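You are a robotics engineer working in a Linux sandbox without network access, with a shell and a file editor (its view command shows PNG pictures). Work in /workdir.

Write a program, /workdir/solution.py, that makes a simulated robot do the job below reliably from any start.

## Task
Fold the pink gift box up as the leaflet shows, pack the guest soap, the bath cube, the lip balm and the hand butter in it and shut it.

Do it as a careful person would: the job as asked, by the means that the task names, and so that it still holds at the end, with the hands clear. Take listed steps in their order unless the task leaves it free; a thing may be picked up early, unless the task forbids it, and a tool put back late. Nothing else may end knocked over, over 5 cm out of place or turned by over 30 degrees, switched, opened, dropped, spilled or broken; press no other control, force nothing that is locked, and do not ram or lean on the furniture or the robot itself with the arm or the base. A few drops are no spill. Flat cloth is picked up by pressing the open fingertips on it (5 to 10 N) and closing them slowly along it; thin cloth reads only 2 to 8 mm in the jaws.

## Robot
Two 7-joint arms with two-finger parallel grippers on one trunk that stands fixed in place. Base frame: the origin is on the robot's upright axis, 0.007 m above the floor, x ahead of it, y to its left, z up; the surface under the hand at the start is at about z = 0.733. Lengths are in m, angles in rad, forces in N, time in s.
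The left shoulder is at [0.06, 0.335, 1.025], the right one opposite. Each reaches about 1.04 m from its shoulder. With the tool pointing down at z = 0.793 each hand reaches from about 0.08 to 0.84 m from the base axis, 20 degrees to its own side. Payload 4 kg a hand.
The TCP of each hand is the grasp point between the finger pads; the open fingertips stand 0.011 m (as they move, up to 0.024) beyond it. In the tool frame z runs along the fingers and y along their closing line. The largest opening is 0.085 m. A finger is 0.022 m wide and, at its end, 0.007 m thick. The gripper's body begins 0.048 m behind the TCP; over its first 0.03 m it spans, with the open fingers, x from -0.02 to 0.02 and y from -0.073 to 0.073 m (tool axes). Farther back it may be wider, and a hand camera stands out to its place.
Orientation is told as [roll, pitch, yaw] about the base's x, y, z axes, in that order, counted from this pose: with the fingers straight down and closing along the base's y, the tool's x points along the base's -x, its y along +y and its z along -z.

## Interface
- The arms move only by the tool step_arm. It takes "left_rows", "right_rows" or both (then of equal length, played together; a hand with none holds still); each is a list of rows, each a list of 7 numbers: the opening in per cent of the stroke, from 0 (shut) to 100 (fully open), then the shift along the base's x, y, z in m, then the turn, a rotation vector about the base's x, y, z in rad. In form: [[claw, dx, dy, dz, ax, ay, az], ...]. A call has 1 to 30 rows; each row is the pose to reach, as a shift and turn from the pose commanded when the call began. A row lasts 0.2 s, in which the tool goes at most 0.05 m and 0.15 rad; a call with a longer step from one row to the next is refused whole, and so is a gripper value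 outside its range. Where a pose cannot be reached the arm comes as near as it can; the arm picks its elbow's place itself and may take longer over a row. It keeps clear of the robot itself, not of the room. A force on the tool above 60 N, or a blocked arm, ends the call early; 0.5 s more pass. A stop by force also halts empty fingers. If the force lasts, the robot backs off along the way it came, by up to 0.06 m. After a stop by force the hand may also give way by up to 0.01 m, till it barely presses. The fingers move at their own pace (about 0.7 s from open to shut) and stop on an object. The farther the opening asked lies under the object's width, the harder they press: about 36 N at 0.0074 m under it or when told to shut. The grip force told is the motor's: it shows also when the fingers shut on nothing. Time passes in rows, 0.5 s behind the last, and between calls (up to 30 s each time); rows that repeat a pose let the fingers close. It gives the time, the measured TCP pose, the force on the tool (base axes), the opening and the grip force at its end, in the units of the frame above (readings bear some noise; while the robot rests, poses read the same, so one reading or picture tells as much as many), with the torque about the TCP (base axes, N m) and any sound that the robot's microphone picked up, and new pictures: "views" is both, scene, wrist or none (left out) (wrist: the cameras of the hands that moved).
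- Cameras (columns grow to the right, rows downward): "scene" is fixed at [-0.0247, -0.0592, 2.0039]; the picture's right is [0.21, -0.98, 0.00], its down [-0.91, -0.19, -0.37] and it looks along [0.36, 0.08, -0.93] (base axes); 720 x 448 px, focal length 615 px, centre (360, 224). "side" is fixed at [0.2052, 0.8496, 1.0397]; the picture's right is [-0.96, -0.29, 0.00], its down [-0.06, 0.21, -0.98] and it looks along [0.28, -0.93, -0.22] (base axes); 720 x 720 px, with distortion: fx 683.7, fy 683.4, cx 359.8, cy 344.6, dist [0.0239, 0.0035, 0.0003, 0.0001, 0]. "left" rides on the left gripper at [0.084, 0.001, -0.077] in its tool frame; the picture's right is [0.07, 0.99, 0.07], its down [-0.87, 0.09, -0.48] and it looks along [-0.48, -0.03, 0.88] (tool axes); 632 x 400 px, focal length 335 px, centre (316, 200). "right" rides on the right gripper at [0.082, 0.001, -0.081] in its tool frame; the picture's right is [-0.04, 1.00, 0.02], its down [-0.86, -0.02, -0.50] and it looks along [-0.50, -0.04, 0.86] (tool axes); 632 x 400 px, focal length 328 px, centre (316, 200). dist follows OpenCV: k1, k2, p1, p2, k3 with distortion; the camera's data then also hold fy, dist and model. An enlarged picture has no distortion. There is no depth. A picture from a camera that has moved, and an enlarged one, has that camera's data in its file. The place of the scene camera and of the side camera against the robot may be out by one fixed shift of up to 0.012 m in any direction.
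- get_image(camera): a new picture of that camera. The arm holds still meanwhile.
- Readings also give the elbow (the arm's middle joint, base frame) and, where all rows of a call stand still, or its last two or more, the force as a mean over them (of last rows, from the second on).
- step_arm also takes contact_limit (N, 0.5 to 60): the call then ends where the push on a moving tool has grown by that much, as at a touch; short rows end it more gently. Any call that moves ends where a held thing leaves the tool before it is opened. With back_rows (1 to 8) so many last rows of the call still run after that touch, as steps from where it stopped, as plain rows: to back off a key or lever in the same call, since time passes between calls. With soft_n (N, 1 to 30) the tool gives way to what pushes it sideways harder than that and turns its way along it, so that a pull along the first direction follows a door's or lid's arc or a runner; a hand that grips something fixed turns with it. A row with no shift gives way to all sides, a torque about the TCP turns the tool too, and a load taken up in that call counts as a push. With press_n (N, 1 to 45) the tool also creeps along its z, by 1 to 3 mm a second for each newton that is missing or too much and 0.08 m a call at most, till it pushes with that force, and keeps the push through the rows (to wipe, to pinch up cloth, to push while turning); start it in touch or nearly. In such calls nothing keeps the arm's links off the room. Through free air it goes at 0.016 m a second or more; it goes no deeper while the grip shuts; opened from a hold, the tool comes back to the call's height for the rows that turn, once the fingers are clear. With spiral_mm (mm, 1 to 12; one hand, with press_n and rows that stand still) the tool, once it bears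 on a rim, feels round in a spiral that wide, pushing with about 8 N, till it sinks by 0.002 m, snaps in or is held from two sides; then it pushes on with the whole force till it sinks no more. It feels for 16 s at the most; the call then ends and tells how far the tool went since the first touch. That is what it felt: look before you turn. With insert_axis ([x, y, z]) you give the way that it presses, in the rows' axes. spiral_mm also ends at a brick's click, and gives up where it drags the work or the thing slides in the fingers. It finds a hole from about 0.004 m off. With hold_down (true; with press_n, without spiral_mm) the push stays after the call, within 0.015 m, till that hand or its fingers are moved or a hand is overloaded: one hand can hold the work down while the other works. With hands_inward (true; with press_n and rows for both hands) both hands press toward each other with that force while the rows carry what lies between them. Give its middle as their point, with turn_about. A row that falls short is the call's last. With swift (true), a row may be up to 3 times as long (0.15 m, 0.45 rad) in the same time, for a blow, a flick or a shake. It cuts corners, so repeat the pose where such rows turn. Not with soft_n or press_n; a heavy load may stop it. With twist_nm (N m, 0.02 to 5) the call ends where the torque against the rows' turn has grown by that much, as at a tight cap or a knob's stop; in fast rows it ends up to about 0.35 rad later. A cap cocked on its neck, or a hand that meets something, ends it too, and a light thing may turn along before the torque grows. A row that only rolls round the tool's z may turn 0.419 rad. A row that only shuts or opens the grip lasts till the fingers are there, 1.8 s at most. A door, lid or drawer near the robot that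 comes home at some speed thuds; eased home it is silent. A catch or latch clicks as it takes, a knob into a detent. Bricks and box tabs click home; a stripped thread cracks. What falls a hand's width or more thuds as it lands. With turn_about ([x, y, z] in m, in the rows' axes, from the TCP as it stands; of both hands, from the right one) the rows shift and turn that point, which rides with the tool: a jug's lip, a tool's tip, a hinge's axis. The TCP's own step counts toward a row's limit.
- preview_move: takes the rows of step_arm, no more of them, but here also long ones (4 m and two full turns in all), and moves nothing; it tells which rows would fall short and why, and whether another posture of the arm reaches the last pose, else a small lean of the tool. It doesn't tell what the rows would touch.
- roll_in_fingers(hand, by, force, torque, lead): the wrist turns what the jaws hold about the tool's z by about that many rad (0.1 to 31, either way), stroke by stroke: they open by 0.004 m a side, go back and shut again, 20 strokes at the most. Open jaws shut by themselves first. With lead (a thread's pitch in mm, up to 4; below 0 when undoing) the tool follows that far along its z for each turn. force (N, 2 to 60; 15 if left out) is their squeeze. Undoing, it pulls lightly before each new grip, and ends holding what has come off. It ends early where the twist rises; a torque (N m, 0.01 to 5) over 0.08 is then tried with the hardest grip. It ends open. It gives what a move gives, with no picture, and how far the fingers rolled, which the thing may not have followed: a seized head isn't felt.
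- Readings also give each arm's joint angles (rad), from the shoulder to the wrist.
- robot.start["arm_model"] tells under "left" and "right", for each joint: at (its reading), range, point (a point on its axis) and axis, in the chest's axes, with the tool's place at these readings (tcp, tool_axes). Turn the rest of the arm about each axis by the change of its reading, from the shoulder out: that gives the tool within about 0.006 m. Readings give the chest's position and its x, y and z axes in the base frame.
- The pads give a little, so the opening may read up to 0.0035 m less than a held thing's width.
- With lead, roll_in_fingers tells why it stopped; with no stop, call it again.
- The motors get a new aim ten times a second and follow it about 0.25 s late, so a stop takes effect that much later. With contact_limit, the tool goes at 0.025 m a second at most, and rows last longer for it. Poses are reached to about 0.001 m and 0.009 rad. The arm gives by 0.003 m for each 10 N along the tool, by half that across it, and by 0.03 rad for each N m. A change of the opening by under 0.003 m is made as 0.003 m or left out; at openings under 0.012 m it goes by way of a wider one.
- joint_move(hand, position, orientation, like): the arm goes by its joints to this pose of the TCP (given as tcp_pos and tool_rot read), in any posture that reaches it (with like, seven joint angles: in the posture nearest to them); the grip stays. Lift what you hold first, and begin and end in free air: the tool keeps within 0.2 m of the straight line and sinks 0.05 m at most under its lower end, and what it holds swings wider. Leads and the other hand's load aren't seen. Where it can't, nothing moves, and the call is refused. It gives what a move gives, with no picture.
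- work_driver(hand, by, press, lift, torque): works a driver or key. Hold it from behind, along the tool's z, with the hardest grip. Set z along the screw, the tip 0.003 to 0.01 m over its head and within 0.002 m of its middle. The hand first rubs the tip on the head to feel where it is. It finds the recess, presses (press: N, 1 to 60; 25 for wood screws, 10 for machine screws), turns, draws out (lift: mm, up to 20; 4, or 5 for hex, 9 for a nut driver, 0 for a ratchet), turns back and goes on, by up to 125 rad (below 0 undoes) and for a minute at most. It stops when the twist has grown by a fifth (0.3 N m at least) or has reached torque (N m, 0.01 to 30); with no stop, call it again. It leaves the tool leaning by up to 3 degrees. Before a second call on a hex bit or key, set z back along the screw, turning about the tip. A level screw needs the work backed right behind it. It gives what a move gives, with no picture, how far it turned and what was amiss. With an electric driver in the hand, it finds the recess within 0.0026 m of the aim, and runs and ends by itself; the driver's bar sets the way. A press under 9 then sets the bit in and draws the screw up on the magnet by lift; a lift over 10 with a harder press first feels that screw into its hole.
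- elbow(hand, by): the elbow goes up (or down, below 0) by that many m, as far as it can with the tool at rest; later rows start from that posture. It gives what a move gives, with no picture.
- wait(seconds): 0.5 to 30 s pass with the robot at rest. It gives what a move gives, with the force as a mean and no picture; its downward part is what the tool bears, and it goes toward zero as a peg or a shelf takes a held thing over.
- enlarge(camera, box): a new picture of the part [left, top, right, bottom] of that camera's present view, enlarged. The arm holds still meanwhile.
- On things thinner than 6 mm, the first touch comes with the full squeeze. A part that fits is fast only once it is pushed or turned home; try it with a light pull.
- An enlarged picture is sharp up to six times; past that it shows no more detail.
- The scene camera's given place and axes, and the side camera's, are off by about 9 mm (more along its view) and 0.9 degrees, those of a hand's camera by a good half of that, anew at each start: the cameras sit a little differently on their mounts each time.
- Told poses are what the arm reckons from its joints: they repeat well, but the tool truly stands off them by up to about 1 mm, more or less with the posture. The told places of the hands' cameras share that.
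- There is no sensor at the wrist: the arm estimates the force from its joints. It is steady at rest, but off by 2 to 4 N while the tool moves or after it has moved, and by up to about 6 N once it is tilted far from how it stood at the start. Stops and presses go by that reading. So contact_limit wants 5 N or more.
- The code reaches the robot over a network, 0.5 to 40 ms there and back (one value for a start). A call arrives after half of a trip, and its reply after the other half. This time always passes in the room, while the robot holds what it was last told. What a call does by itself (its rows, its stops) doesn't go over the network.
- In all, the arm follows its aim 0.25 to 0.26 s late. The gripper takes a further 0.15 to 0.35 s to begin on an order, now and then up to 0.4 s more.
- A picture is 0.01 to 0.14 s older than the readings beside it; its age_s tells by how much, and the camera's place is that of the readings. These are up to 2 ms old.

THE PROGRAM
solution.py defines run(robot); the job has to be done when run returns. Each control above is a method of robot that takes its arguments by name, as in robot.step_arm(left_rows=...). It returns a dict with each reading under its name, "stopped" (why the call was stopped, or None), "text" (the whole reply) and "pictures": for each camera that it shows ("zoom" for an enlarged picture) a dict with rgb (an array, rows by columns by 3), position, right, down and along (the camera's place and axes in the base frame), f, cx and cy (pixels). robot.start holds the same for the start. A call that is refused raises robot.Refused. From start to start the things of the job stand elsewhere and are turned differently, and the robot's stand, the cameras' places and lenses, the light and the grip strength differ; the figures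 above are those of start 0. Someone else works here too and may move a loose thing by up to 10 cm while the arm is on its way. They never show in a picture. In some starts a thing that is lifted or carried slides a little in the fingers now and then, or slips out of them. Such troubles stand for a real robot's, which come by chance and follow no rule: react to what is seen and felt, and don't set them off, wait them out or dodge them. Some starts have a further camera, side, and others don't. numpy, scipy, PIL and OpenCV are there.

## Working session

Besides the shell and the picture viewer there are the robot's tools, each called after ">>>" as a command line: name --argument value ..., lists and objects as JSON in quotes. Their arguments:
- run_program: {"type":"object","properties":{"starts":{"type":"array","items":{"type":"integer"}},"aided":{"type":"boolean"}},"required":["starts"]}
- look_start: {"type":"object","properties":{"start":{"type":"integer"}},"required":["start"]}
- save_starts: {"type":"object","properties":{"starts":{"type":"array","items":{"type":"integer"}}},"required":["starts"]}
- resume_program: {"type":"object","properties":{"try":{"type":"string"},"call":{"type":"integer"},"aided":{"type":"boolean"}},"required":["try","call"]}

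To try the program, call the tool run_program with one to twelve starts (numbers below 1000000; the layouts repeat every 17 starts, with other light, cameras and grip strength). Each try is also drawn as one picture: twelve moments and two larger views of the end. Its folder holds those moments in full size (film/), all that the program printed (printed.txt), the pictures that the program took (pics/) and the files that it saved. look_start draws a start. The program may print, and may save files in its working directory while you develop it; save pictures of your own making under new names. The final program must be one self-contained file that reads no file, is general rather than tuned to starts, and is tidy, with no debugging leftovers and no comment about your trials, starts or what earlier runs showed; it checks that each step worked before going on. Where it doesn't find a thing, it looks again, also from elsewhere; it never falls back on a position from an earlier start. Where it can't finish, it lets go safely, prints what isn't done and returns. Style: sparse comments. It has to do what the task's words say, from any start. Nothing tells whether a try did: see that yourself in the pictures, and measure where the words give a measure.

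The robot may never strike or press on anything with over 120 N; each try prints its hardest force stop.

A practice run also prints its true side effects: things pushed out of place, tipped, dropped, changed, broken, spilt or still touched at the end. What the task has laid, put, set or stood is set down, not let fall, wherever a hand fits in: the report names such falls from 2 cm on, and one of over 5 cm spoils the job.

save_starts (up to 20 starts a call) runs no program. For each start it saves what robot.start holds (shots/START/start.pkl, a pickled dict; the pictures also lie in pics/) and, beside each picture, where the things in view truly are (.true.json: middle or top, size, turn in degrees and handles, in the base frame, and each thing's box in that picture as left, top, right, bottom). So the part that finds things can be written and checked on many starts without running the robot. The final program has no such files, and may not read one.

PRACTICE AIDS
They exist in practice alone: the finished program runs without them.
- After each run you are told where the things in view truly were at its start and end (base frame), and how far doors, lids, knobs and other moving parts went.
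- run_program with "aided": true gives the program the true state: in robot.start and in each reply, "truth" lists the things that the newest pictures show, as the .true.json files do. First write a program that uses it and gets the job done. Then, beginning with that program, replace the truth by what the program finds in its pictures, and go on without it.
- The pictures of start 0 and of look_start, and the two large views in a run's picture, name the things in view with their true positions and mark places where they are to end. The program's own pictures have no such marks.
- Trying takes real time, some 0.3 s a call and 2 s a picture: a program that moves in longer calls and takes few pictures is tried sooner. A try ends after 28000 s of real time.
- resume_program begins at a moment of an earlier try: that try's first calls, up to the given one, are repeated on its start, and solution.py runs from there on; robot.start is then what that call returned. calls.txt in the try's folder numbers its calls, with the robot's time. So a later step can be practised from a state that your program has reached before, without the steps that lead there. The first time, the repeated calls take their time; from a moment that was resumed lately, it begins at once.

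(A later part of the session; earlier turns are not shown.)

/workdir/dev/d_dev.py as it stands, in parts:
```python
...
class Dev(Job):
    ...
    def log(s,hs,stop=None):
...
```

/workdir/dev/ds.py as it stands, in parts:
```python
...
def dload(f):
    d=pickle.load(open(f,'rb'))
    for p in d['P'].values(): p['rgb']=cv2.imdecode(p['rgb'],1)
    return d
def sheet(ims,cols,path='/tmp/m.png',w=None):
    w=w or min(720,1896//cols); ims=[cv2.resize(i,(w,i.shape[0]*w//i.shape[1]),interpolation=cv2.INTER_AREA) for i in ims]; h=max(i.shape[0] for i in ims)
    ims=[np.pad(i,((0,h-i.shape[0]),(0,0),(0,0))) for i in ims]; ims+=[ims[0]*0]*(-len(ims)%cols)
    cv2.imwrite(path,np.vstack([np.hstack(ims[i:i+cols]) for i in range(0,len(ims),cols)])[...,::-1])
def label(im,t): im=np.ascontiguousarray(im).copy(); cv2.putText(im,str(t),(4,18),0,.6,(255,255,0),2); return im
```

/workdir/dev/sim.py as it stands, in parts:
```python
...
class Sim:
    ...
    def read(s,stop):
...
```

>>> run_program --starts '[107,116,8,0,3,6]' --aided true

```text
start 107: the program ran to its end; ended at 32 s after 25 calls; force stops 0; side effects: none; picture: runs/045_start107/film.png
truly, at the start (base frame, m): pink gift box middle [0.489, 0.091, 0.741], turned -42.0 degrees; guest soap middle [0.477, -0.267, 0.753], turned 9.0 degrees; pink gift box inside top [0.492, 0.094, 0.742], turned -42.0 degrees; bath cube middle [0.376, -0.353, 0.754], turned -150.0 degrees; lip balm middle [0.379, -0.269, 0.753], turned -85.0 degrees; hand butter middle [0.492, -0.328, 0.755], turned 161.0 degrees; pink gift box front wall middle [0.434, 0.03, 0.741], turned to 0.0 degrees (shut 90.0, open 0.0); gift tray middle [0.428, -0.3, 0.745], turned -85.0 degrees; pink gift box left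 front ear middle [0.352, 0.104, 0.741], turned to -0.0 degrees (shut 90.0, open 0.0); pink gift box left outer wall middle [0.4, 0.171, 0.741], turned to -0.0 degrees (shut 90.0, open 0.0); pink gift box right front ear middle [0.518, -0.044, 0.741], turned to -0.0 degrees (shut 90.0, open 0.0); pink gift box left wall top middle [0.375, 0.193, 0.741], turned to 0.0 degrees (shut 90.0, open 0.0); pink gift box left inner wall middle [0.352, 0.214, 0.741], turned to 0.0 degrees (shut 90.0, open 0.0); pink gift box right outer wall middle [0.579, 0.011, 0.741], turned to -0.0 degrees (shut 90.0, open 0.0); pink gift box back wall middle [0.545, 0.153, 0.741], turned to -0.0 degrees (shut 90.0, open 0.0); pink gift box left back ear middle [0.461, 0.226, 0.741], turned to 0.0 degrees (shut 90.0, open 0.0)
truly, at the end (base frame, m): pink gift box middle [0.459, 0.15, 0.741], turned -91.0 degrees; guest soap middle [0.477, -0.267, 0.753], turned 9.0 degrees; pink gift box inside top [0.463, 0.15, 0.742], turned -91.0 degrees; bath cube middle [0.376, -0.353, 0.754], turned -150.0 degrees; lip balm middle [0.379, -0.269, 0.753], turned -85.0 degrees; hand butter middle [0.492, -0.328, 0.755], turned 161.0 degrees; pink gift box right inner wall middle [0.455, -0.034, 0.741], turned to 0.0 degrees (shut 90.0, open 0.0); pink gift box left inner wall middle [0.463, 0.334, 0.741], turned to 0.0 degrees (shut 90.0, open 0.0); pink gift box right wall top middle [0.456, -0.003, 0.741], turned to 0.0 degrees (shut 90.0, open 0.0); pink gift box left wall top middle [0.462, 0.302, 0.741], turned to 0.0 degrees (shut 90.0, open 0.0); pink gift box right outer wall middle [0.456, 0.03, 0.741], turned to 0.0 degrees (shut 90.0, open 0.0); pink gift box left outer wall middle [0.461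, 0.27, 0.741], turned to 0.0 degrees (shut 90.0, open 0.0); pink gift box right front ear middle [0.375, 0.04, 0.741], turned to 0.0 degrees (shut 90.0, open 0.0); pink gift box left front ear middle [0.38, 0.263, 0.741], turned to 0.0 degrees (shut 90.0, open 0.0); pink gift box left back ear middle [0.543, 0.259, 0.741], turned to 0.1 degrees (shut 90.0, open 0.0); pink gift box right back ear middle [0.538, 0.037, 0.741], turned to 0.0 degrees (shut 90.0, open 0.0)
truly, parts that move: pink gift box front wall turns from 90 (shut) to 0 (open) degrees: 0 at the start, 0 to 0 on the way, 0 at the end; pink gift box left front ear turns from 90 (shut) to 0 (open) degrees: -0 at the start, -0 to -0 on the way, 0 at the end; pink gift box left outer wall turns from 90 (shut) to 0 (open) degrees: -0 at the start, -0 to -0 on the way, 0 at the end; pink gift box right front ear turns from 90 (shut) to 0 (open) degrees: -0 at the start, -0 to -0 on the way, 0 at the end; pink gift box left wall top turns from 90 (shut) to 0 (open) degrees: 0 at the start, 0 to 0 on the way, 0 at the end; pink gift box left inner wall turns from 90 (shut) to 0 (open) degrees: 0 at the start, 0 to 0 on the way, 0 at the end; pink gift box right outer wall turns from 90 (shut) to 0 (open) degrees: -0 at the start, -0 to -0 on the way, 0 at the end; pink gift box back wall turns from 90 (shut) to 0 (open) degrees: -0 at the start, -0 to -0 on the way, -0 at the end

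start 116: the program ran to its end; ended at 28 s after 25 calls; force stops 0; side effects: none; picture: runs/045_start116/film.png
truly, at the start (base frame, m): pink gift box middle [0.316, 0.218, 0.748], turned -101.0 degrees; guest soap middle [0.425, -0.152, 0.76], turned -16.0 degrees; pink gift box inside top [0.32, 0.217, 0.75], turned -101.0 degrees; bath cube middle [0.307, -0.173, 0.761], turned -116.0 degrees; lip balm middle [0.334, -0.113, 0.76], turned -110.0 degrees; hand butter middle [0.399, -0.209, 0.761], turned -110.0 degrees; gift tray middle [0.367, -0.16, 0.753], turned -110.0 degrees; pink gift box lid middle [0.477, 0.186, 0.748], turned to -0.0 degrees (shut 90.0, open 0.0); pink gift box right lid wing middle [0.458, 0.087, 0.748], turned to 0.0 degrees (shut 90.0, open 0.0); pink gift box back wall middle [0.398, 0.202, 0.748], turned to -0.0 degrees (shut 90.0, open 0.0); pink gift box right back ear middle [0.375, 0.093, 0.748], turned to 0.0 degrees (shut 90.0, open 0.0); pink gift box tuck flap middle [0.554, 0.171, 0.748], turned to -0.0 degrees (shut 90.0, open 0.0); pink gift box right outer wall middle [0.293, 0.1, 0.748], turned to -0.0 degrees (shut 90.0, open 0.0); pink gift box left lid wing middle [0.497, 0.285, 0.748], turned to 0.0 degrees (shut 90.0, open 0.0); pink gift box left back ear middle [0.418, 0.311, 0.748], turned to 0.0 degrees (shut 90.0, open 0.0); pink gift box right wall top middle [0.286, 0.069, 0.748], turned to 0.0 degrees (shut 90.0, open 0.0)
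truly, at the end (base frame, m): pink gift box middle [0.378, 0.204, 0.748], turned -91.0 degrees; guest soap middle [0.425, -0.152, 0.76], turned -16.0 degrees; pink gift box inside top [0.382, 0.204, 0.75], turned -91.0 degrees; bath cube middle [0.307, -0.173, 0.761], turned -116.0 degrees; lip balm middle [0.334, -0.113, 0.76], turned -110.0 degrees; hand butter middle [0.399, -0.209, 0.761], turned -110.0 degrees; pink gift box left inner wall middle [0.38, 0.388, 0.748], turned to 0.0 degrees (shut 90.0, open 0.0); pink gift box right inner wall middle [0.376, 0.02, 0.748], turned to 0.0 degrees (shut 90.0, open 0.0); pink gift box right wall top middle [0.376, 0.051, 0.748], turned to 0.0 degrees (shut 90.0, open 0.0); pink gift box left wall top middle [0.38, 0.356, 0.748], turned to 0.0 degrees (shut 90.0, open 0.0); pink gift box right outer wall middle [0.377, 0.084, 0.748], turned to -0.0 degrees (shut 90.0, open 0.0); pink gift box left outer wall middle [0.379, 0.324, 0.748], turned to 0.0 degrees (shut 90.0, open 0.0); pink gift box right front ear middle [0.295, 0.094, 0.748], turned to 0.2 degrees (shut 90.0, open 0.0); pink gift box left back ear middle [0.461, 0.314, 0.748], turned to 0.1 degrees (shut 90.0, open 0.0); pink gift box left front ear middle [0.298, 0.316, 0.748], turned to 0.0 degrees (shut 90.0, open 0.0); pink gift box right back ear middle [0.458, 0.092, 0.748], turned to 0.0 degrees (shut 90.0, open 0.0)
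truly, parts that move: pink gift box lid turns from 90 (shut) to 0 (open) degrees: -0 at the start, -0 to -0 on the way, -0 at the end; pink gift box right lid wing turns from 90 (shut) to 0 (open) degrees: 0 at the start, 0 to 0 on the way, 0 at the end; pink gift box back wall turns from 90 (shut) to 0 (open) degrees: -0 at the start, -0 to -0 on the way, -0 at the end; pink gift box right back ear turns from 90 (shut) to 0 (open) degrees: 0 at the start, 0 to 0 on the way, 0 at the end; pink gift box tuck flap turns from 90 (shut) to 0 (open) degrees: -0 at the start, -0 to -0 on the way, -0 at the end; pink gift box right outer wall turns from 90 (shut) to 0 (open) degrees: -0 at the start, -0 to -0 on the way, -0 at the end; pink gift box left lid wing turns from 90 (shut) to 0 (open) degrees: 0 at the start, 0 to 0 on the way, 0 at the end; pink gift box left back ear turns from 90 (shut) to 0 (open) degrees: 0 at the start, 0 to 0.1 on the way, 0.1 at the end

start 8: the program ran to its end; ended at 32 s after 25 calls; force stops 0; side effects: none; picture: runs/045_start8/film.png
truly, at the start (base frame, m): pink gift box middle [0.416, 0.238, 0.751], turned -68.0 degrees; guest soap middle [0.511, -0.062, 0.763], turned 7.0 degrees; pink gift box inside top [0.42, 0.24, 0.752], turned -68.0 degrees; bath cube middle [0.419, -0.13, 0.765], turned -93.0 degrees; lip balm middle [0.42, -0.061, 0.762], turned -87.0 degrees; hand butter middle [0.51, -0.127, 0.764], turned -87.0 degrees; gift tray middle [0.465, -0.093, 0.755], turned -87.0 degrees; pink gift box right inner wall middle [0.486, 0.068, 0.751], turned to 0.0 degrees (shut 90.0, open 0.0); pink gift box front wall middle [0.34, 0.207, 0.751], turned to 0.0 degrees (shut 90.0, open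 0.0); pink gift box right wall top middle [0.474, 0.097, 0.751], turned to 0.0 degrees (shut 90.0, open 0.0); pink gift box right outer wall middle [0.462, 0.127, 0.751], turned to -0.0 degrees (shut 90.0, open 0.0); pink gift box back wall middle [0.493, 0.27, 0.751], turned to -0.0 degrees (shut 90.0, open 0.0); pink gift box right front ear middle [0.383, 0.104, 0.751], turned to -0.0 degrees (shut 90.0, open 0.0); pink gift box right back ear middle [0.534, 0.166, 0.751], turned to 0.0 degrees (shut 90.0, open 0.0); pink gift box left outer wall middle [0.371, 0.349, 0.751], turned to -0.0 degrees (shut 90.0, open 0.0); pink gift box left front ear middle [0.299, 0.31, 0.751], turned to -0.0 degrees (shut 90.0, open 0.0)
truly, at the end (base frame, m): pink gift box middle [0.443, 0.239, 0.751], turned -94.0 degrees; guest soap middle [0.511, -0.062, 0.763], turned 7.0 degrees; pink gift box inside top [0.447, 0.238, 0.752], turned -94.0 degrees; bath cube middle [0.419, -0.13, 0.765], turned -93.0 degrees; lip balm middle [0.42, -0.061, 0.762], turned -87.0 degrees; hand butter middle [0.51, -0.127, 0.764], turned -87.0 degrees; pink gift box left inner wall middle [0.457, 0.422, 0.751], turned to 0.0 degrees (shut 90.0, open 0.0); pink gift box right inner wall middle [0.429, 0.055, 0.751], turned to -0.0 degrees (shut 90.0, open 0.0); pink gift box right wall top middle [0.431, 0.087, 0.751], turned to -0.0 degrees (shut 90.0, open 0.0); pink gift box left wall top middle [0.454, 0.391, 0.751], turned to 0.0 degrees (shut 90.0, open 0.0); pink gift box right outer wall middle [0.434, 0.119, 0.751], turned to 0.0 degrees (shut 90.0, open 0.0); pink gift box left outer wall middle [0.452, 0.358, 0.751], turned to -0.0 degrees (shut 90.0, open 0.0); pink gift box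 right front ear middle [0.353, 0.134, 0.751], turned to -0.0 degrees (shut 90.0, open 0.0); pink gift box left back ear middle [0.532, 0.343, 0.751], turned to 0.3 degrees (shut 90.0, open 0.0); pink gift box left front ear middle [0.37, 0.356, 0.751], turned to 0.0 degrees (shut 90.0, open 0.0); pink gift box right back ear middle [0.516, 0.122, 0.751], turned to 0.0 degrees (shut 90.0, open 0.0)
truly, parts that move: pink gift box right inner wall turns from 90 (shut) to 0 (open) degrees: 0 at the start, 0 to 0 on the way, -0 at the end; pink gift box front wall turns from 90 (shut) to 0 (open) degrees: 0 at the start, 0 to 0 on the way, 0 at the end; pink gift box right wall top turns from 90 (shut) to 0 (open) degrees: 0 at the start, 0 to 0 on the way, -0 at the end; pink gift box right outer wall turns from 90 (shut) to 0 (open) degrees: -0 at the start, -0 to -0 on the way, 0 at the end; pink gift box back wall turns from 90 (shut) to 0 (open) degrees: -0 at the start, -0 to -0 on the way, -0 at the end; pink gift box right front ear turns from 90 (shut) to 0 (open) degrees: -0 at the start, -0 to 0.1 on the way, -0 at the end; pink gift box right back ear turns from 90 (shut) to 0 (open) degrees: 0 at the start, 0 to 0 on the way, 0 at the end; pink gift box left outer wall turns from 90 (shut) to 0 (open) degrees: -0 at the start, -0 to -0 on the way, -0 at the end

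start 0: the program ran to its end; ended at 30 s after 25 calls; force stops 0; side effects: none; picture: runs/045_start0/film.png
truly, at the start (base frame, m): pink gift box middle [0.401, 0.168, 0.735], turned -143.0 degrees; guest soap middle [0.443, -0.129, 0.747], turned 4.0 degrees; pink gift box inside top [0.404, 0.165, 0.736], turned -143.0 degrees; bath cube middle [0.348, -0.189, 0.749], turned -96.0 degrees; lip balm middle [0.353, -0.122, 0.747], turned -90.0 degrees; hand butter middle [0.437, -0.191, 0.748], turned -90.0 degrees; pink gift box back wall middle [0.452, 0.102, 0.735], turned to -0.0 degrees (shut 90.0, open 0.0); gift tray middle [0.395, -0.156, 0.739], turned -90.0 degrees; pink gift box lid middle [0.502, 0.037, 0.735], turned to -0.0 degrees (shut 90.0, open 0.0); pink gift box left back ear middle [0.539, 0.171, 0.735], turned to 0.0 degrees (shut 90.0, open 0.0); pink gift box right back ear middle [0.363, 0.035, 0.735], turned to 0.0 degrees (shut 90.0, open 0.0); pink gift box left outer wall middle [0.497, 0.241, 0.735], turned to -0.0 degrees (shut 90.0, open 0.0); pink gift box right outer wall middle [0.306, 0.095, 0.735], turned to -0.0 degrees (shut 90.0, open 0.0); pink gift box left lid wing middle [0.582, 0.098, 0.735], turned to 0.0 degrees (shut 90.0, open 0.0); pink gift box front wall middle [0.351, 0.233, 0.735], turned to 0.0 degrees (shut 90.0, open 0.0); pink gift box tuck flap middle [0.549, -0.024, 0.735], turned to -0.0 degrees (shut 90.0, open 0.0)
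truly, at the end (base frame, m): pink gift box middle [0.377, 0.198, 0.735], turned -97.0 degrees; guest soap middle [0.443, -0.129, 0.747], turned 4.0 degrees; pink gift box inside top [0.381, 0.197, 0.736], turned -97.0 degrees; bath cube middle [0.348, -0.189, 0.749], turned -96.0 degrees; lip balm middle [0.353, -0.122, 0.747], turned -90.0 degrees; hand butter middle [0.437, -0.191, 0.748], turned -90.0 degrees; pink gift box right inner wall middle [0.354, 0.015, 0.735], turned to 0.0 degrees (shut 90.0, open 0.0); pink gift box left inner wall middle [0.4, 0.38, 0.735], turned to 0.0 degrees (shut 90.0, open 0.0); pink gift box right wall top middle [0.358, 0.047, 0.735], turned to 0.0 degrees (shut 90.0, open 0.0); pink gift box left wall top middle [0.396, 0.349, 0.735], turned to 0.0 degrees (shut 90.0, open 0.0); pink gift box right outer wall middle [0.362, 0.079, 0.735], turned to -0.0 degrees (shut 90.0, open 0.0); pink gift box left outer wall middle [0.392, 0.317, 0.735], turned to -0.0 degrees (shut 90.0, open 0.0); pink gift box left front ear middle [0.31, 0.318, 0.735], turned to 0.0 degrees (shut 90.0, open 0.0); pink gift box right front ear middle [0.282, 0.098, 0.735], turned to 0.0 degrees (shut 90.0, open 0.0); pink gift box right back ear middle [0.444, 0.077, 0.735], turned to 0.0 degrees (shut 90.0, open 0.0); pink gift box left back ear middle [0.472, 0.298, 0.735], turned to 0.0 degrees (shut 90.0, open 0.0)
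truly, parts that move: pink gift box back wall turns from 90 (shut) to 0 (open) degrees: -0 at the start, -0 to -0 on the way, -0 at the end; pink gift box lid turns from 90 (shut) to 0 (open) degrees: -0 at the start, -0 to -0 on the way, -0 at the end; pink gift box left back ear turns from 90 (shut) to 0 (open) degrees: 0 at the start, 0 to 0 on the way, 0 at the end; pink gift box right back ear turns from 90 (shut) to 0 (open) degrees: 0 at the start, 0 to 0 on the way, 0 at the end; pink gift box left outer wall turns from 90 (shut) to 0 (open) degrees: -0 at the start, -0 to -0 on the way, -0 at the end; pink gift box right outer wall turns from 90 (shut) to 0 (open) degrees: -0 at the start, -0 to -0 on the way, -0 at the end; pink gift box left lid wing turns from 90 (shut) to 0 (open) degrees: 0 at the start, 0 to 0 on the way, 0 at the end; pink gift box front wall turns from 90 (shut) to 0 (open) degrees: 0 at the start, 0 to 0 on the way, 0 at the end

start 3: the program ran to its end; ended at 32 s after 25 calls; force stops 0; side effects: none; picture: runs/045_start3/film.png
truly, at the start (base frame, m): pink gift box middle [0.373, 0.164, 0.744], turned -39.0 degrees; guest soap middle [0.397, -0.187, 0.757], turned -8.0 degrees; pink gift box inside top [0.376, 0.167, 0.746], turned -39.0 degrees; bath cube middle [0.281, -0.23, 0.758], turned -108.0 degrees; lip balm middle [0.302, -0.16, 0.756], turned -102.0 degrees; hand butter middle [0.378, -0.253, 0.758], turned -102.0 degrees; pink gift box right outer wall middle [0.467, 0.089, 0.744], turned to -0.0 degrees (shut 90.0, open 0.0); pink gift box right wall top middle [0.492, 0.068, 0.744], turned to 0.0 degrees (shut 90.0, open 0.0); pink gift box right front ear middle [0.408, 0.031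, 0.744], turned to -0.0 degrees (shut 90.0, open 0.0); pink gift box right inner wall middle [0.517, 0.048, 0.744], turned to 0.0 degrees (shut 90.0, open 0.0); pink gift box right back ear middle [0.511, 0.158, 0.744], turned to 0.0 degrees (shut 90.0, open 0.0); gift tray middle [0.34, -0.206, 0.749], turned -102.0 degrees; pink gift box front wall middle [0.321, 0.1, 0.744], turned to 0.0 degrees (shut 90.0, open 0.0); pink gift box back wall middle [0.426, 0.229, 0.744], turned to -0.0 degrees (shut 90.0, open 0.0); pink gift box right lid wing middle [0.555, 0.229, 0.744], turned to 0.0 degrees (shut 90.0, open 0.0); leaflet middle [0.749, 0.03, 0.876], turned -98.0 degrees
truly, at the end (base frame, m): pink gift box middle [0.374, 0.191, 0.745], turned -95.0 degrees; guest soap middle [0.397, -0.187, 0.757], turned -8.0 degrees; pink gift box inside top [0.378, 0.19, 0.746], turned -95.0 degrees; bath cube middle [0.281, -0.23, 0.758], turned -108.0 degrees; lip balm middle [0.302, -0.16, 0.756], turned -102.0 degrees; hand butter middle [0.378, -0.253, 0.758], turned -102.0 degrees; pink gift box right inner wall middle [0.357, 0.007, 0.745], turned to 0.0 degrees (shut 90.0, open 0.0); pink gift box left inner wall middle [0.39, 0.374, 0.745], turned to 0.0 degrees (shut 90.0, open 0.0); pink gift box right wall top middle [0.36, 0.039, 0.745], turned to 0.0 degrees (shut 90.0, open 0.0); pink gift box left wall top middle [0.387, 0.342, 0.745], turned to 0.0 degrees (shut 90.0, open 0.0); pink gift box right outer wall middle [0.363, 0.071, 0.745], turned to -0.0 degrees (shut 90.0, open 0.0); pink gift box left outer wall middle [0.384, 0.31, 0.745], turned to -0.0 degrees (shut 90.0, open 0.0); pink gift box right front ear middle [0.282, 0.087, 0.745],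 turned to 0.1 degrees (shut 90.0, open 0.0); pink gift box left front ear middle [0.302, 0.309, 0.745], turned to 0.0 degrees (shut 90.0, open 0.0); pink gift box left back ear middle [0.465, 0.294, 0.745], turned to 0.0 degrees (shut 90.0, open 0.0); pink gift box right back ear middle [0.445, 0.073, 0.745], turned to 0.0 degrees (shut 90.0, open 0.0)
truly, parts that move: pink gift box right outer wall turns from 90 (shut) to 0 (open) degrees: -0 at the start, -0 to -0 on the way, -0 at the end; pink gift box right wall top turns from 90 (shut) to 0 (open) degrees: 0 at the start, 0 to 0 on the way, 0 at the end; pink gift box right front ear turns from 90 (shut) to 0 (open) degrees: -0 at the start, -0 to 0.1 on the way, 0.1 at the end; pink gift box right inner wall turns from 90 (shut) to 0 (open) degrees: 0 at the start, 0 to 0 on the way, 0 at the end; pink gift box right back ear turns from 90 (shut) to 0 (open) degrees: 0 at the start, 0 to 0 on the way, 0 at the end; pink gift box front wall turns from 90 (shut) to 0 (open) degrees: 0 at the start, 0 to 0 on the way, 0 at the end; pink gift box back wall turns from 90 (shut) to 0 (open) degrees: -0 at the start, -0 to -0 on the way, -0 at the end; pink gift box right lid wing turns from 90 (shut) to 0 (open) degrees: 0 at the start, 0 to 0 on the way, 0 at the end

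start 6: the program ran to its end; ended at 76 s after 53 calls; force stops 0; side effects: none; picture: runs/045_start6/film.png
truly, at the start (base frame, m): pink gift box middle [0.412, 0.363, 0.749], turned -58.0 degrees; guest soap middle [0.44, -0.006, 0.762], turned 6.0 degrees; pink gift box inside top [0.415, 0.365, 0.751], turned -58.0 degrees; bath cube middle [0.345, -0.067, 0.764], turned -94.0 degrees; lip balm middle [0.347, -0.004, 0.761], turned -88.0 degrees; hand butter middle [0.437, -0.066, 0.763], turned -88.0 degrees; pink gift box back wall middle [0.482, 0.407, 0.749], turned to -0.0 degrees (shut 90.0, open 0.0); pink gift box lid middle [0.551, 0.45, 0.749], turned to -0.0 degrees (shut 90.0, open 0.0); pink gift box right back ear middle [0.54, 0.312, 0.749], turned to 0.0 degrees (shut 90.0, open 0.0); pink gift box right lid wing middle [0.605, 0.365, 0.749], turned to 0.0 degrees (shut 90.0, open 0.0); pink gift box right outer wall middle [0.476, 0.261, 0.749], turned to -0.0 degrees (shut 90.0, open 0.0); pink gift box tuck flap middle [0.617, 0.492, 0.749], turned to -0.0 degrees (shut 90.0, open 0.0); pink gift box left lid wing middle [0.498, 0.536, 0.749], turned to 0.0 degrees (shut 90.0, open 0.0); pink gift box left back ear middle [0.422, 0.5, 0.749], turned to 0.0 degrees (shut 90.0, open 0.0); pink gift box right wall top middle [0.493, 0.234, 0.749], turned to 0.0 degrees (shut 90.0, open 0.0); pink gift box right inner wall middle [0.51, 0.207, 0.749], turned to 0.0 degrees (shut 90.0, open 0.0)
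truly, at the end (base frame, m): pink gift box middle [0.387, 0.306, 0.749], turned -91.0 degrees; guest soap middle [0.44, -0.006, 0.762], turned 6.0 degrees; pink gift box inside top [0.391, 0.306, 0.751], turned -91.0 degrees; bath cube middle [0.345, -0.067, 0.764], turned -94.0 degrees; lip balm middle [0.347, -0.004, 0.761], turned -88.0 degrees; hand butter middle [0.437, -0.066, 0.763], turned -88.0 degrees; pink gift box left inner wall middle [0.39, 0.49, 0.749], turned to -0.0 degrees (shut 90.0, open 0.0); pink gift box right inner wall middle [0.383, 0.122, 0.749], turned to -0.0 degrees (shut 90.0, open 0.0); pink gift box left wall top middle [0.389, 0.458, 0.749], turned to -0.0 degrees (shut 90.0, open 0.0); pink gift box right wall top middle [0.384, 0.154, 0.749], turned to 0.0 degrees (shut 90.0, open 0.0); pink gift box left outer wall middle [0.388, 0.426, 0.749], turned to 0.0 degrees (shut 90.0, open 0.0); pink gift box right outer wall middle [0.385, 0.186, 0.749], turned to 0.0 degrees (shut 90.0, open 0.0); pink gift box right front ear middle [0.303, 0.196, 0.749], turned to 0.0 degrees (shut 90.0, open 0.0); pink gift box left front ear middle [0.307, 0.419, 0.749], turned to 0.0 degrees (shut 90.0, open 0.0); pink gift box left back ear middle [0.47, 0.416, 0.749], turned to 0.0 degrees (shut 90.0, open 0.0); pink gift box right back ear middle [0.466, 0.194, 0.749], turned to 0.0 degrees (shut 90.0, open 0.0)
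truly, parts that move: pink gift box back wall turns from 90 (shut) to 0 (open) degrees: -0 at the start, -0 to -0 on the way, -0 at the end; pink gift box lid turns from 90 (shut) to 0 (open) degrees: -0 at the start, -0 to -0 on the way, -0 at the end; pink gift box right back ear turns from 90 (shut) to 0 (open) degrees: 0 at the start, 0 to 0 on the way, 0 at the end; pink gift box right lid wing turns from 90 (shut) to 0 (open) degrees: 0 at the start, 0 to 0 on the way, 0 at the end; pink gift box right outer wall turns from 90 (shut) to 0 (open) degrees: -0 at the start, -0 to -0 on the way, 0 at the end; pink gift box tuck flap turns from 90 (shut) to 0 (open) degrees: -0 at the start, -0 to -0 on the way, -0 at the end; pink gift box left lid wing turns from 90 (shut) to 0 (open) degrees: 0 at the start, 0 to 0 on the way, 0 at the end; pink gift box left back ear turns from 90 (shut) to 0 (open) degrees: 0 at the start, 0 to 0 on the way, 0 at the end
```

```bash
cd /workdir/dev && for r in ../runs/045*; do echo == $r; grep -v "park\|ght_blank\|ind_blank" $r/log.txt | sed 's/stopped in row.*//' | cut -c1-170 | grep "F\[\|DRAG\|FAIL\|reach\|SYNC"; done
```

```text
== ../runs/045_start0
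19.7 touch Le[0 0 21]F[-1 -0 1] box[3 -1 0 -0 0] 
22.3 touch Re[0 0 21]F[1 0 1] box[3 -1 0 -0 0] 
DRAG [401 164 739 -142] goal [377 200 739 -96] now [376 195 732 -97] [-2.9  0.2  1.3  0.1  0. ]
== ../runs/045_start107
20.9 touch Le[-0 1 22]F[-1 1 4] 
23.6 touch Re[-0 -1 21]F[1 1 1] 
DRAG [487 90 738 -42] goal [457 150 738 -92] now [457 148 739 -91] [-2.   2.3  0.9  0.3  0. ]
== ../runs/045_start116
19.7 touch Le[1 0 18]F[-0 0 1] box[-2 -2 -4 0 0] 
22.5 touch Re[1 -0 18]F[0 -1 2] box[-2 -2 -4 0 0] 
DRAG [318 215 750 -101] goal [384 203 750 -92] now [379 201 746 -91] [-3.3 -1.   0.5 -0.1  0. ]
== ../runs/045_start3
21.4 touch Le[-0 -0 19]F[-1 -1 0] box[1 -4 -3 -0 0] 
24.4 touch Re[-0 -0 19]F[1 -1 2] box[1 -4 -3 -0 0] 
DRAG [378 166 746 -39] goal [378 190 746 -96] now [378 192 742 -95] [ 1.  -4.3  1.3  0.   0. ]
== ../runs/045_start6
32.1 touch Le[-0 1 17]F[-0 -0 1] box[4 -0 -4 -0 0] 
35.2 touch Re[0 0 17]F[2 1 1] box[4 -0 -4 -0 0] 
DRAG [412 366 753 -58] goal [382 306 753 -92] now [387 309 747 -91] [ 2.6 -0.6  0.6 -0.3  0. ]
51.1 touch Le[0 -0 19]F[-2 0 0] box[3 -1 -2 -0 0] 
54.0 touch Re[0 0 19]F[-0 1 1] box[3 -1 -2 -0 0] 
DRAG [387 309 747 -91] goal [382 306 753 -92] now [387 309 747 -91] [ 2.5 -0.1  0.6  0.   0. ]
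67.3 touch Le[-1 0 19]F[-1 -0 2] box[3 -0 -2 0 0] 
70.1 touch Re[-0 -1 19]F[1 1 1] box[3 -0 -2 0 0] 
DRAG [387 309 747 -91] goal [382 306 753 -92] now [387 309 747 -91] [ 2.6  0.   0.7 -0.1  0. ]
== ../runs/045_start8
21.1 touch Le[1 0 12]F[-0 -2 -0] box[-2 -2 -8 -0 0] 
24.5 touch Re[0 -0 13]F[-0 1 3] box[-2 -2 -8 -0 0] 
DRAG [419 238 758 -68] goal [449 238 758 -96] now [445 238 748 -94] [-0.8 -2.   1.6  0.4  0. ]
```

```bash
cd /workdir/dev && python3 - <<'E'
import json,glob,numpy as np
for b in ('043','044','045'):
    o=[]
    for r in sorted(glob.glob(f'../runs/{b}*')):
        S=[json.loads(l) for l in open(r+'/states.txt')]
        z0=[d for d in S if 'pink gift box' in d['T']][0]['T']['pink gift box']['centre'][2]*1000-1.5
        o.append((r.split('start')[1],round(z0-S[-1]['box']['z'],1)))
    print(b,o)
E
grep -n "GIFT\|FAIL" ../runs/044_start102/log.txt | cut -c1-160 | head -12; cat ds.py
```

```text
043 [('10', 0.6), ('11', 0.6), ('12', 1.0), ('13', 0.7), ('15', 1.0), ('4', 1.2), ('7', 1.2), ('8', 1.4)]
044 [('102', 1.2), ('103', 0.7), ('104', 0.4), ('105', 0.2), ('107', 1.1), ('108', 1.1), ('109', 0.6), ('111', 1.1), ('112', 0.7), ('116', 0.9), ('118', 0.9)]
045 [('0', 1.3), ('107', 0.9), ('116', 0.5), ('3', 0.3), ('6', 0.7), ('8', 1.6)]
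153:GIFT d35 guest soap [443 -129] 55x36 yaw -86 reach 230 [0 -0] [0.054, 0.035, 0.019]
154:GIFT d38 guest soap [412 -126] 55x36 yaw -87 reach 208 [-0 0] [0.054, 0.035, 0.019]
156:GIFT d41 guest soap [412 -126] 55x36 yaw -87 reach 208 [-0 0] [0.054, 0.035, 0.019]
158:GIFT d44 guest soap [412 -126] 55x36 yaw -87 reach 209 [-0 -0] [0.054, 0.035, 0.019]
160:GIFT d47 guest soap [412 -126] 55x36 yaw -88 reach 209 [-0 0] [0.054, 0.035, 0.019]
162:GIFT d50 guest soap [412 -126] 55x36 yaw -87 reach 208 [-0 -0] [0.054, 0.035, 0.019]
164:478.4 FAILED ['run', 'run', 'pack', 'pick'] the guest soap could not be gripped
169:GIFT d57 guest soap [412 -126] 55x36 yaw -88 reach 209 [-0 -0] [0.054, 0.035, 0.019]
171:GIFT d60 guest soap [412 -126] 55x36 yaw -87 reach 209 [-0 -0] [0.054, 0.035, 0.019]
173:GIFT d63 guest soap [412 -126] 55x36 yaw -88 reach 209 [-0 -0] [0.054, 0.035, 0.019]
175:GIFT d66 guest soap [412 -126] 55x36 yaw -87 reach 208 [-0 -0] [0.054, 0.035, 0.019]
177:GIFT d69 guest soap [412 -126] 54x36 yaw -87 reach 208 [-0 -0] [0.054, 0.035, 0.019]
import pickle,glob,numpy as np,cv2
def dload(f):
    d=pickle.load(open(f,'rb'))
    for p in d['P'].values(): p['rgb']=cv2.imdecode(p['rgb'],1)
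    return d
def sheet(ims,cols,path='/tmp/m.png',w=None):
    w=w or min(720,1896//cols); ims=[cv2.resize(i,(w,i.shape[0]*w//i.shape[1]),interpolation=cv2.INTER_AREA) for i in ims]; h=max(i.shape[0] for i in ims)
    ims=[np.pad(i,((0,h-i.shape[0]),(0,0),(0,0))) for i in ims]; ims+=[ims[0]*0]*(-len(ims)%cols)
    cv2.imwrite(path,np.vstack([np.hstack(ims[i:i+cols]) for i in range(0,len(ims),cols)])[...,::-1])
def label(im,t): im=np.ascontiguousarray(im).copy(); cv2.putText(im,str(t),(4,18),0,.6,(255,255,0),2); return im
```

```bash
cd /workdir/dev && python3 - <<'E'
from ds import *
ims=[]
import re
for r,ns in (('044_start102',(35,38,39)),):
    for n in ns:
        d=dload(f'../runs/{r}/d{n:03d}.pkl'); ims.append(label(d['P']['right']['rgb'],f'{r[-3:]} {n} {d["fn"]}'))
ns=[int(m) for m in re.findall(r'GIFT d(\d+)',open('../runs/044_start109/log.txt').read())][:2]
for n in (*ns,ns[1]+1):
    d=dload(f'../runs/044_start109/d{n:03d}.pkl'); ims.append(label(d['P']['right']['rgb'],f'109 {n} {d["fn"]}'))
sheet(ims,3)
E
python3 - <<'E'
import json,glob,numpy as np
for r in sorted(glob.glob('/workdir/runs/04[34]*')):
    S=[json.loads(l) for l in open(r+'/states.txt')]
    o=[]
    for n in ('guest soap','bath cube','lip balm','hand butter','gift tray'):
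        p=None
        for d in S:
            if n not in d['T']: continue
            c=np.array(d['T'][n]['centre'])*1000
            if p is not None and np.linalg.norm(c-p)>4 and abs(c[2]-p[2])<3 and d['fn'] not in('put','packed','slide_box'):
                if np.linalg.norm(c[:2]-(d['box']['x'],d['box']['y']))>150: o.append(f"{n} {d['t']} {d['fn']} {(c-p).round().astype(int).tolist()}")
            p=c
    if o: print(r[14:],o[:3])
E
```

```text
043_start4 ['lip balm 469.1 pick [7, 4, 0]', 'hand butter 469.1 pick [7, 5, 0]', 'gift tray 469.1 pick [6, 4, 0]']
044_start102 ['guest soap 413.7 pick [-31, 3, 0]']
044_start105 ['lip balm 497.6 pick [6, -59, 0]', 'lip balm 498.6 pick [1, -15, 0]']
044_start109 ['guest soap 393.6 pick [-30, 5, 0]']
```

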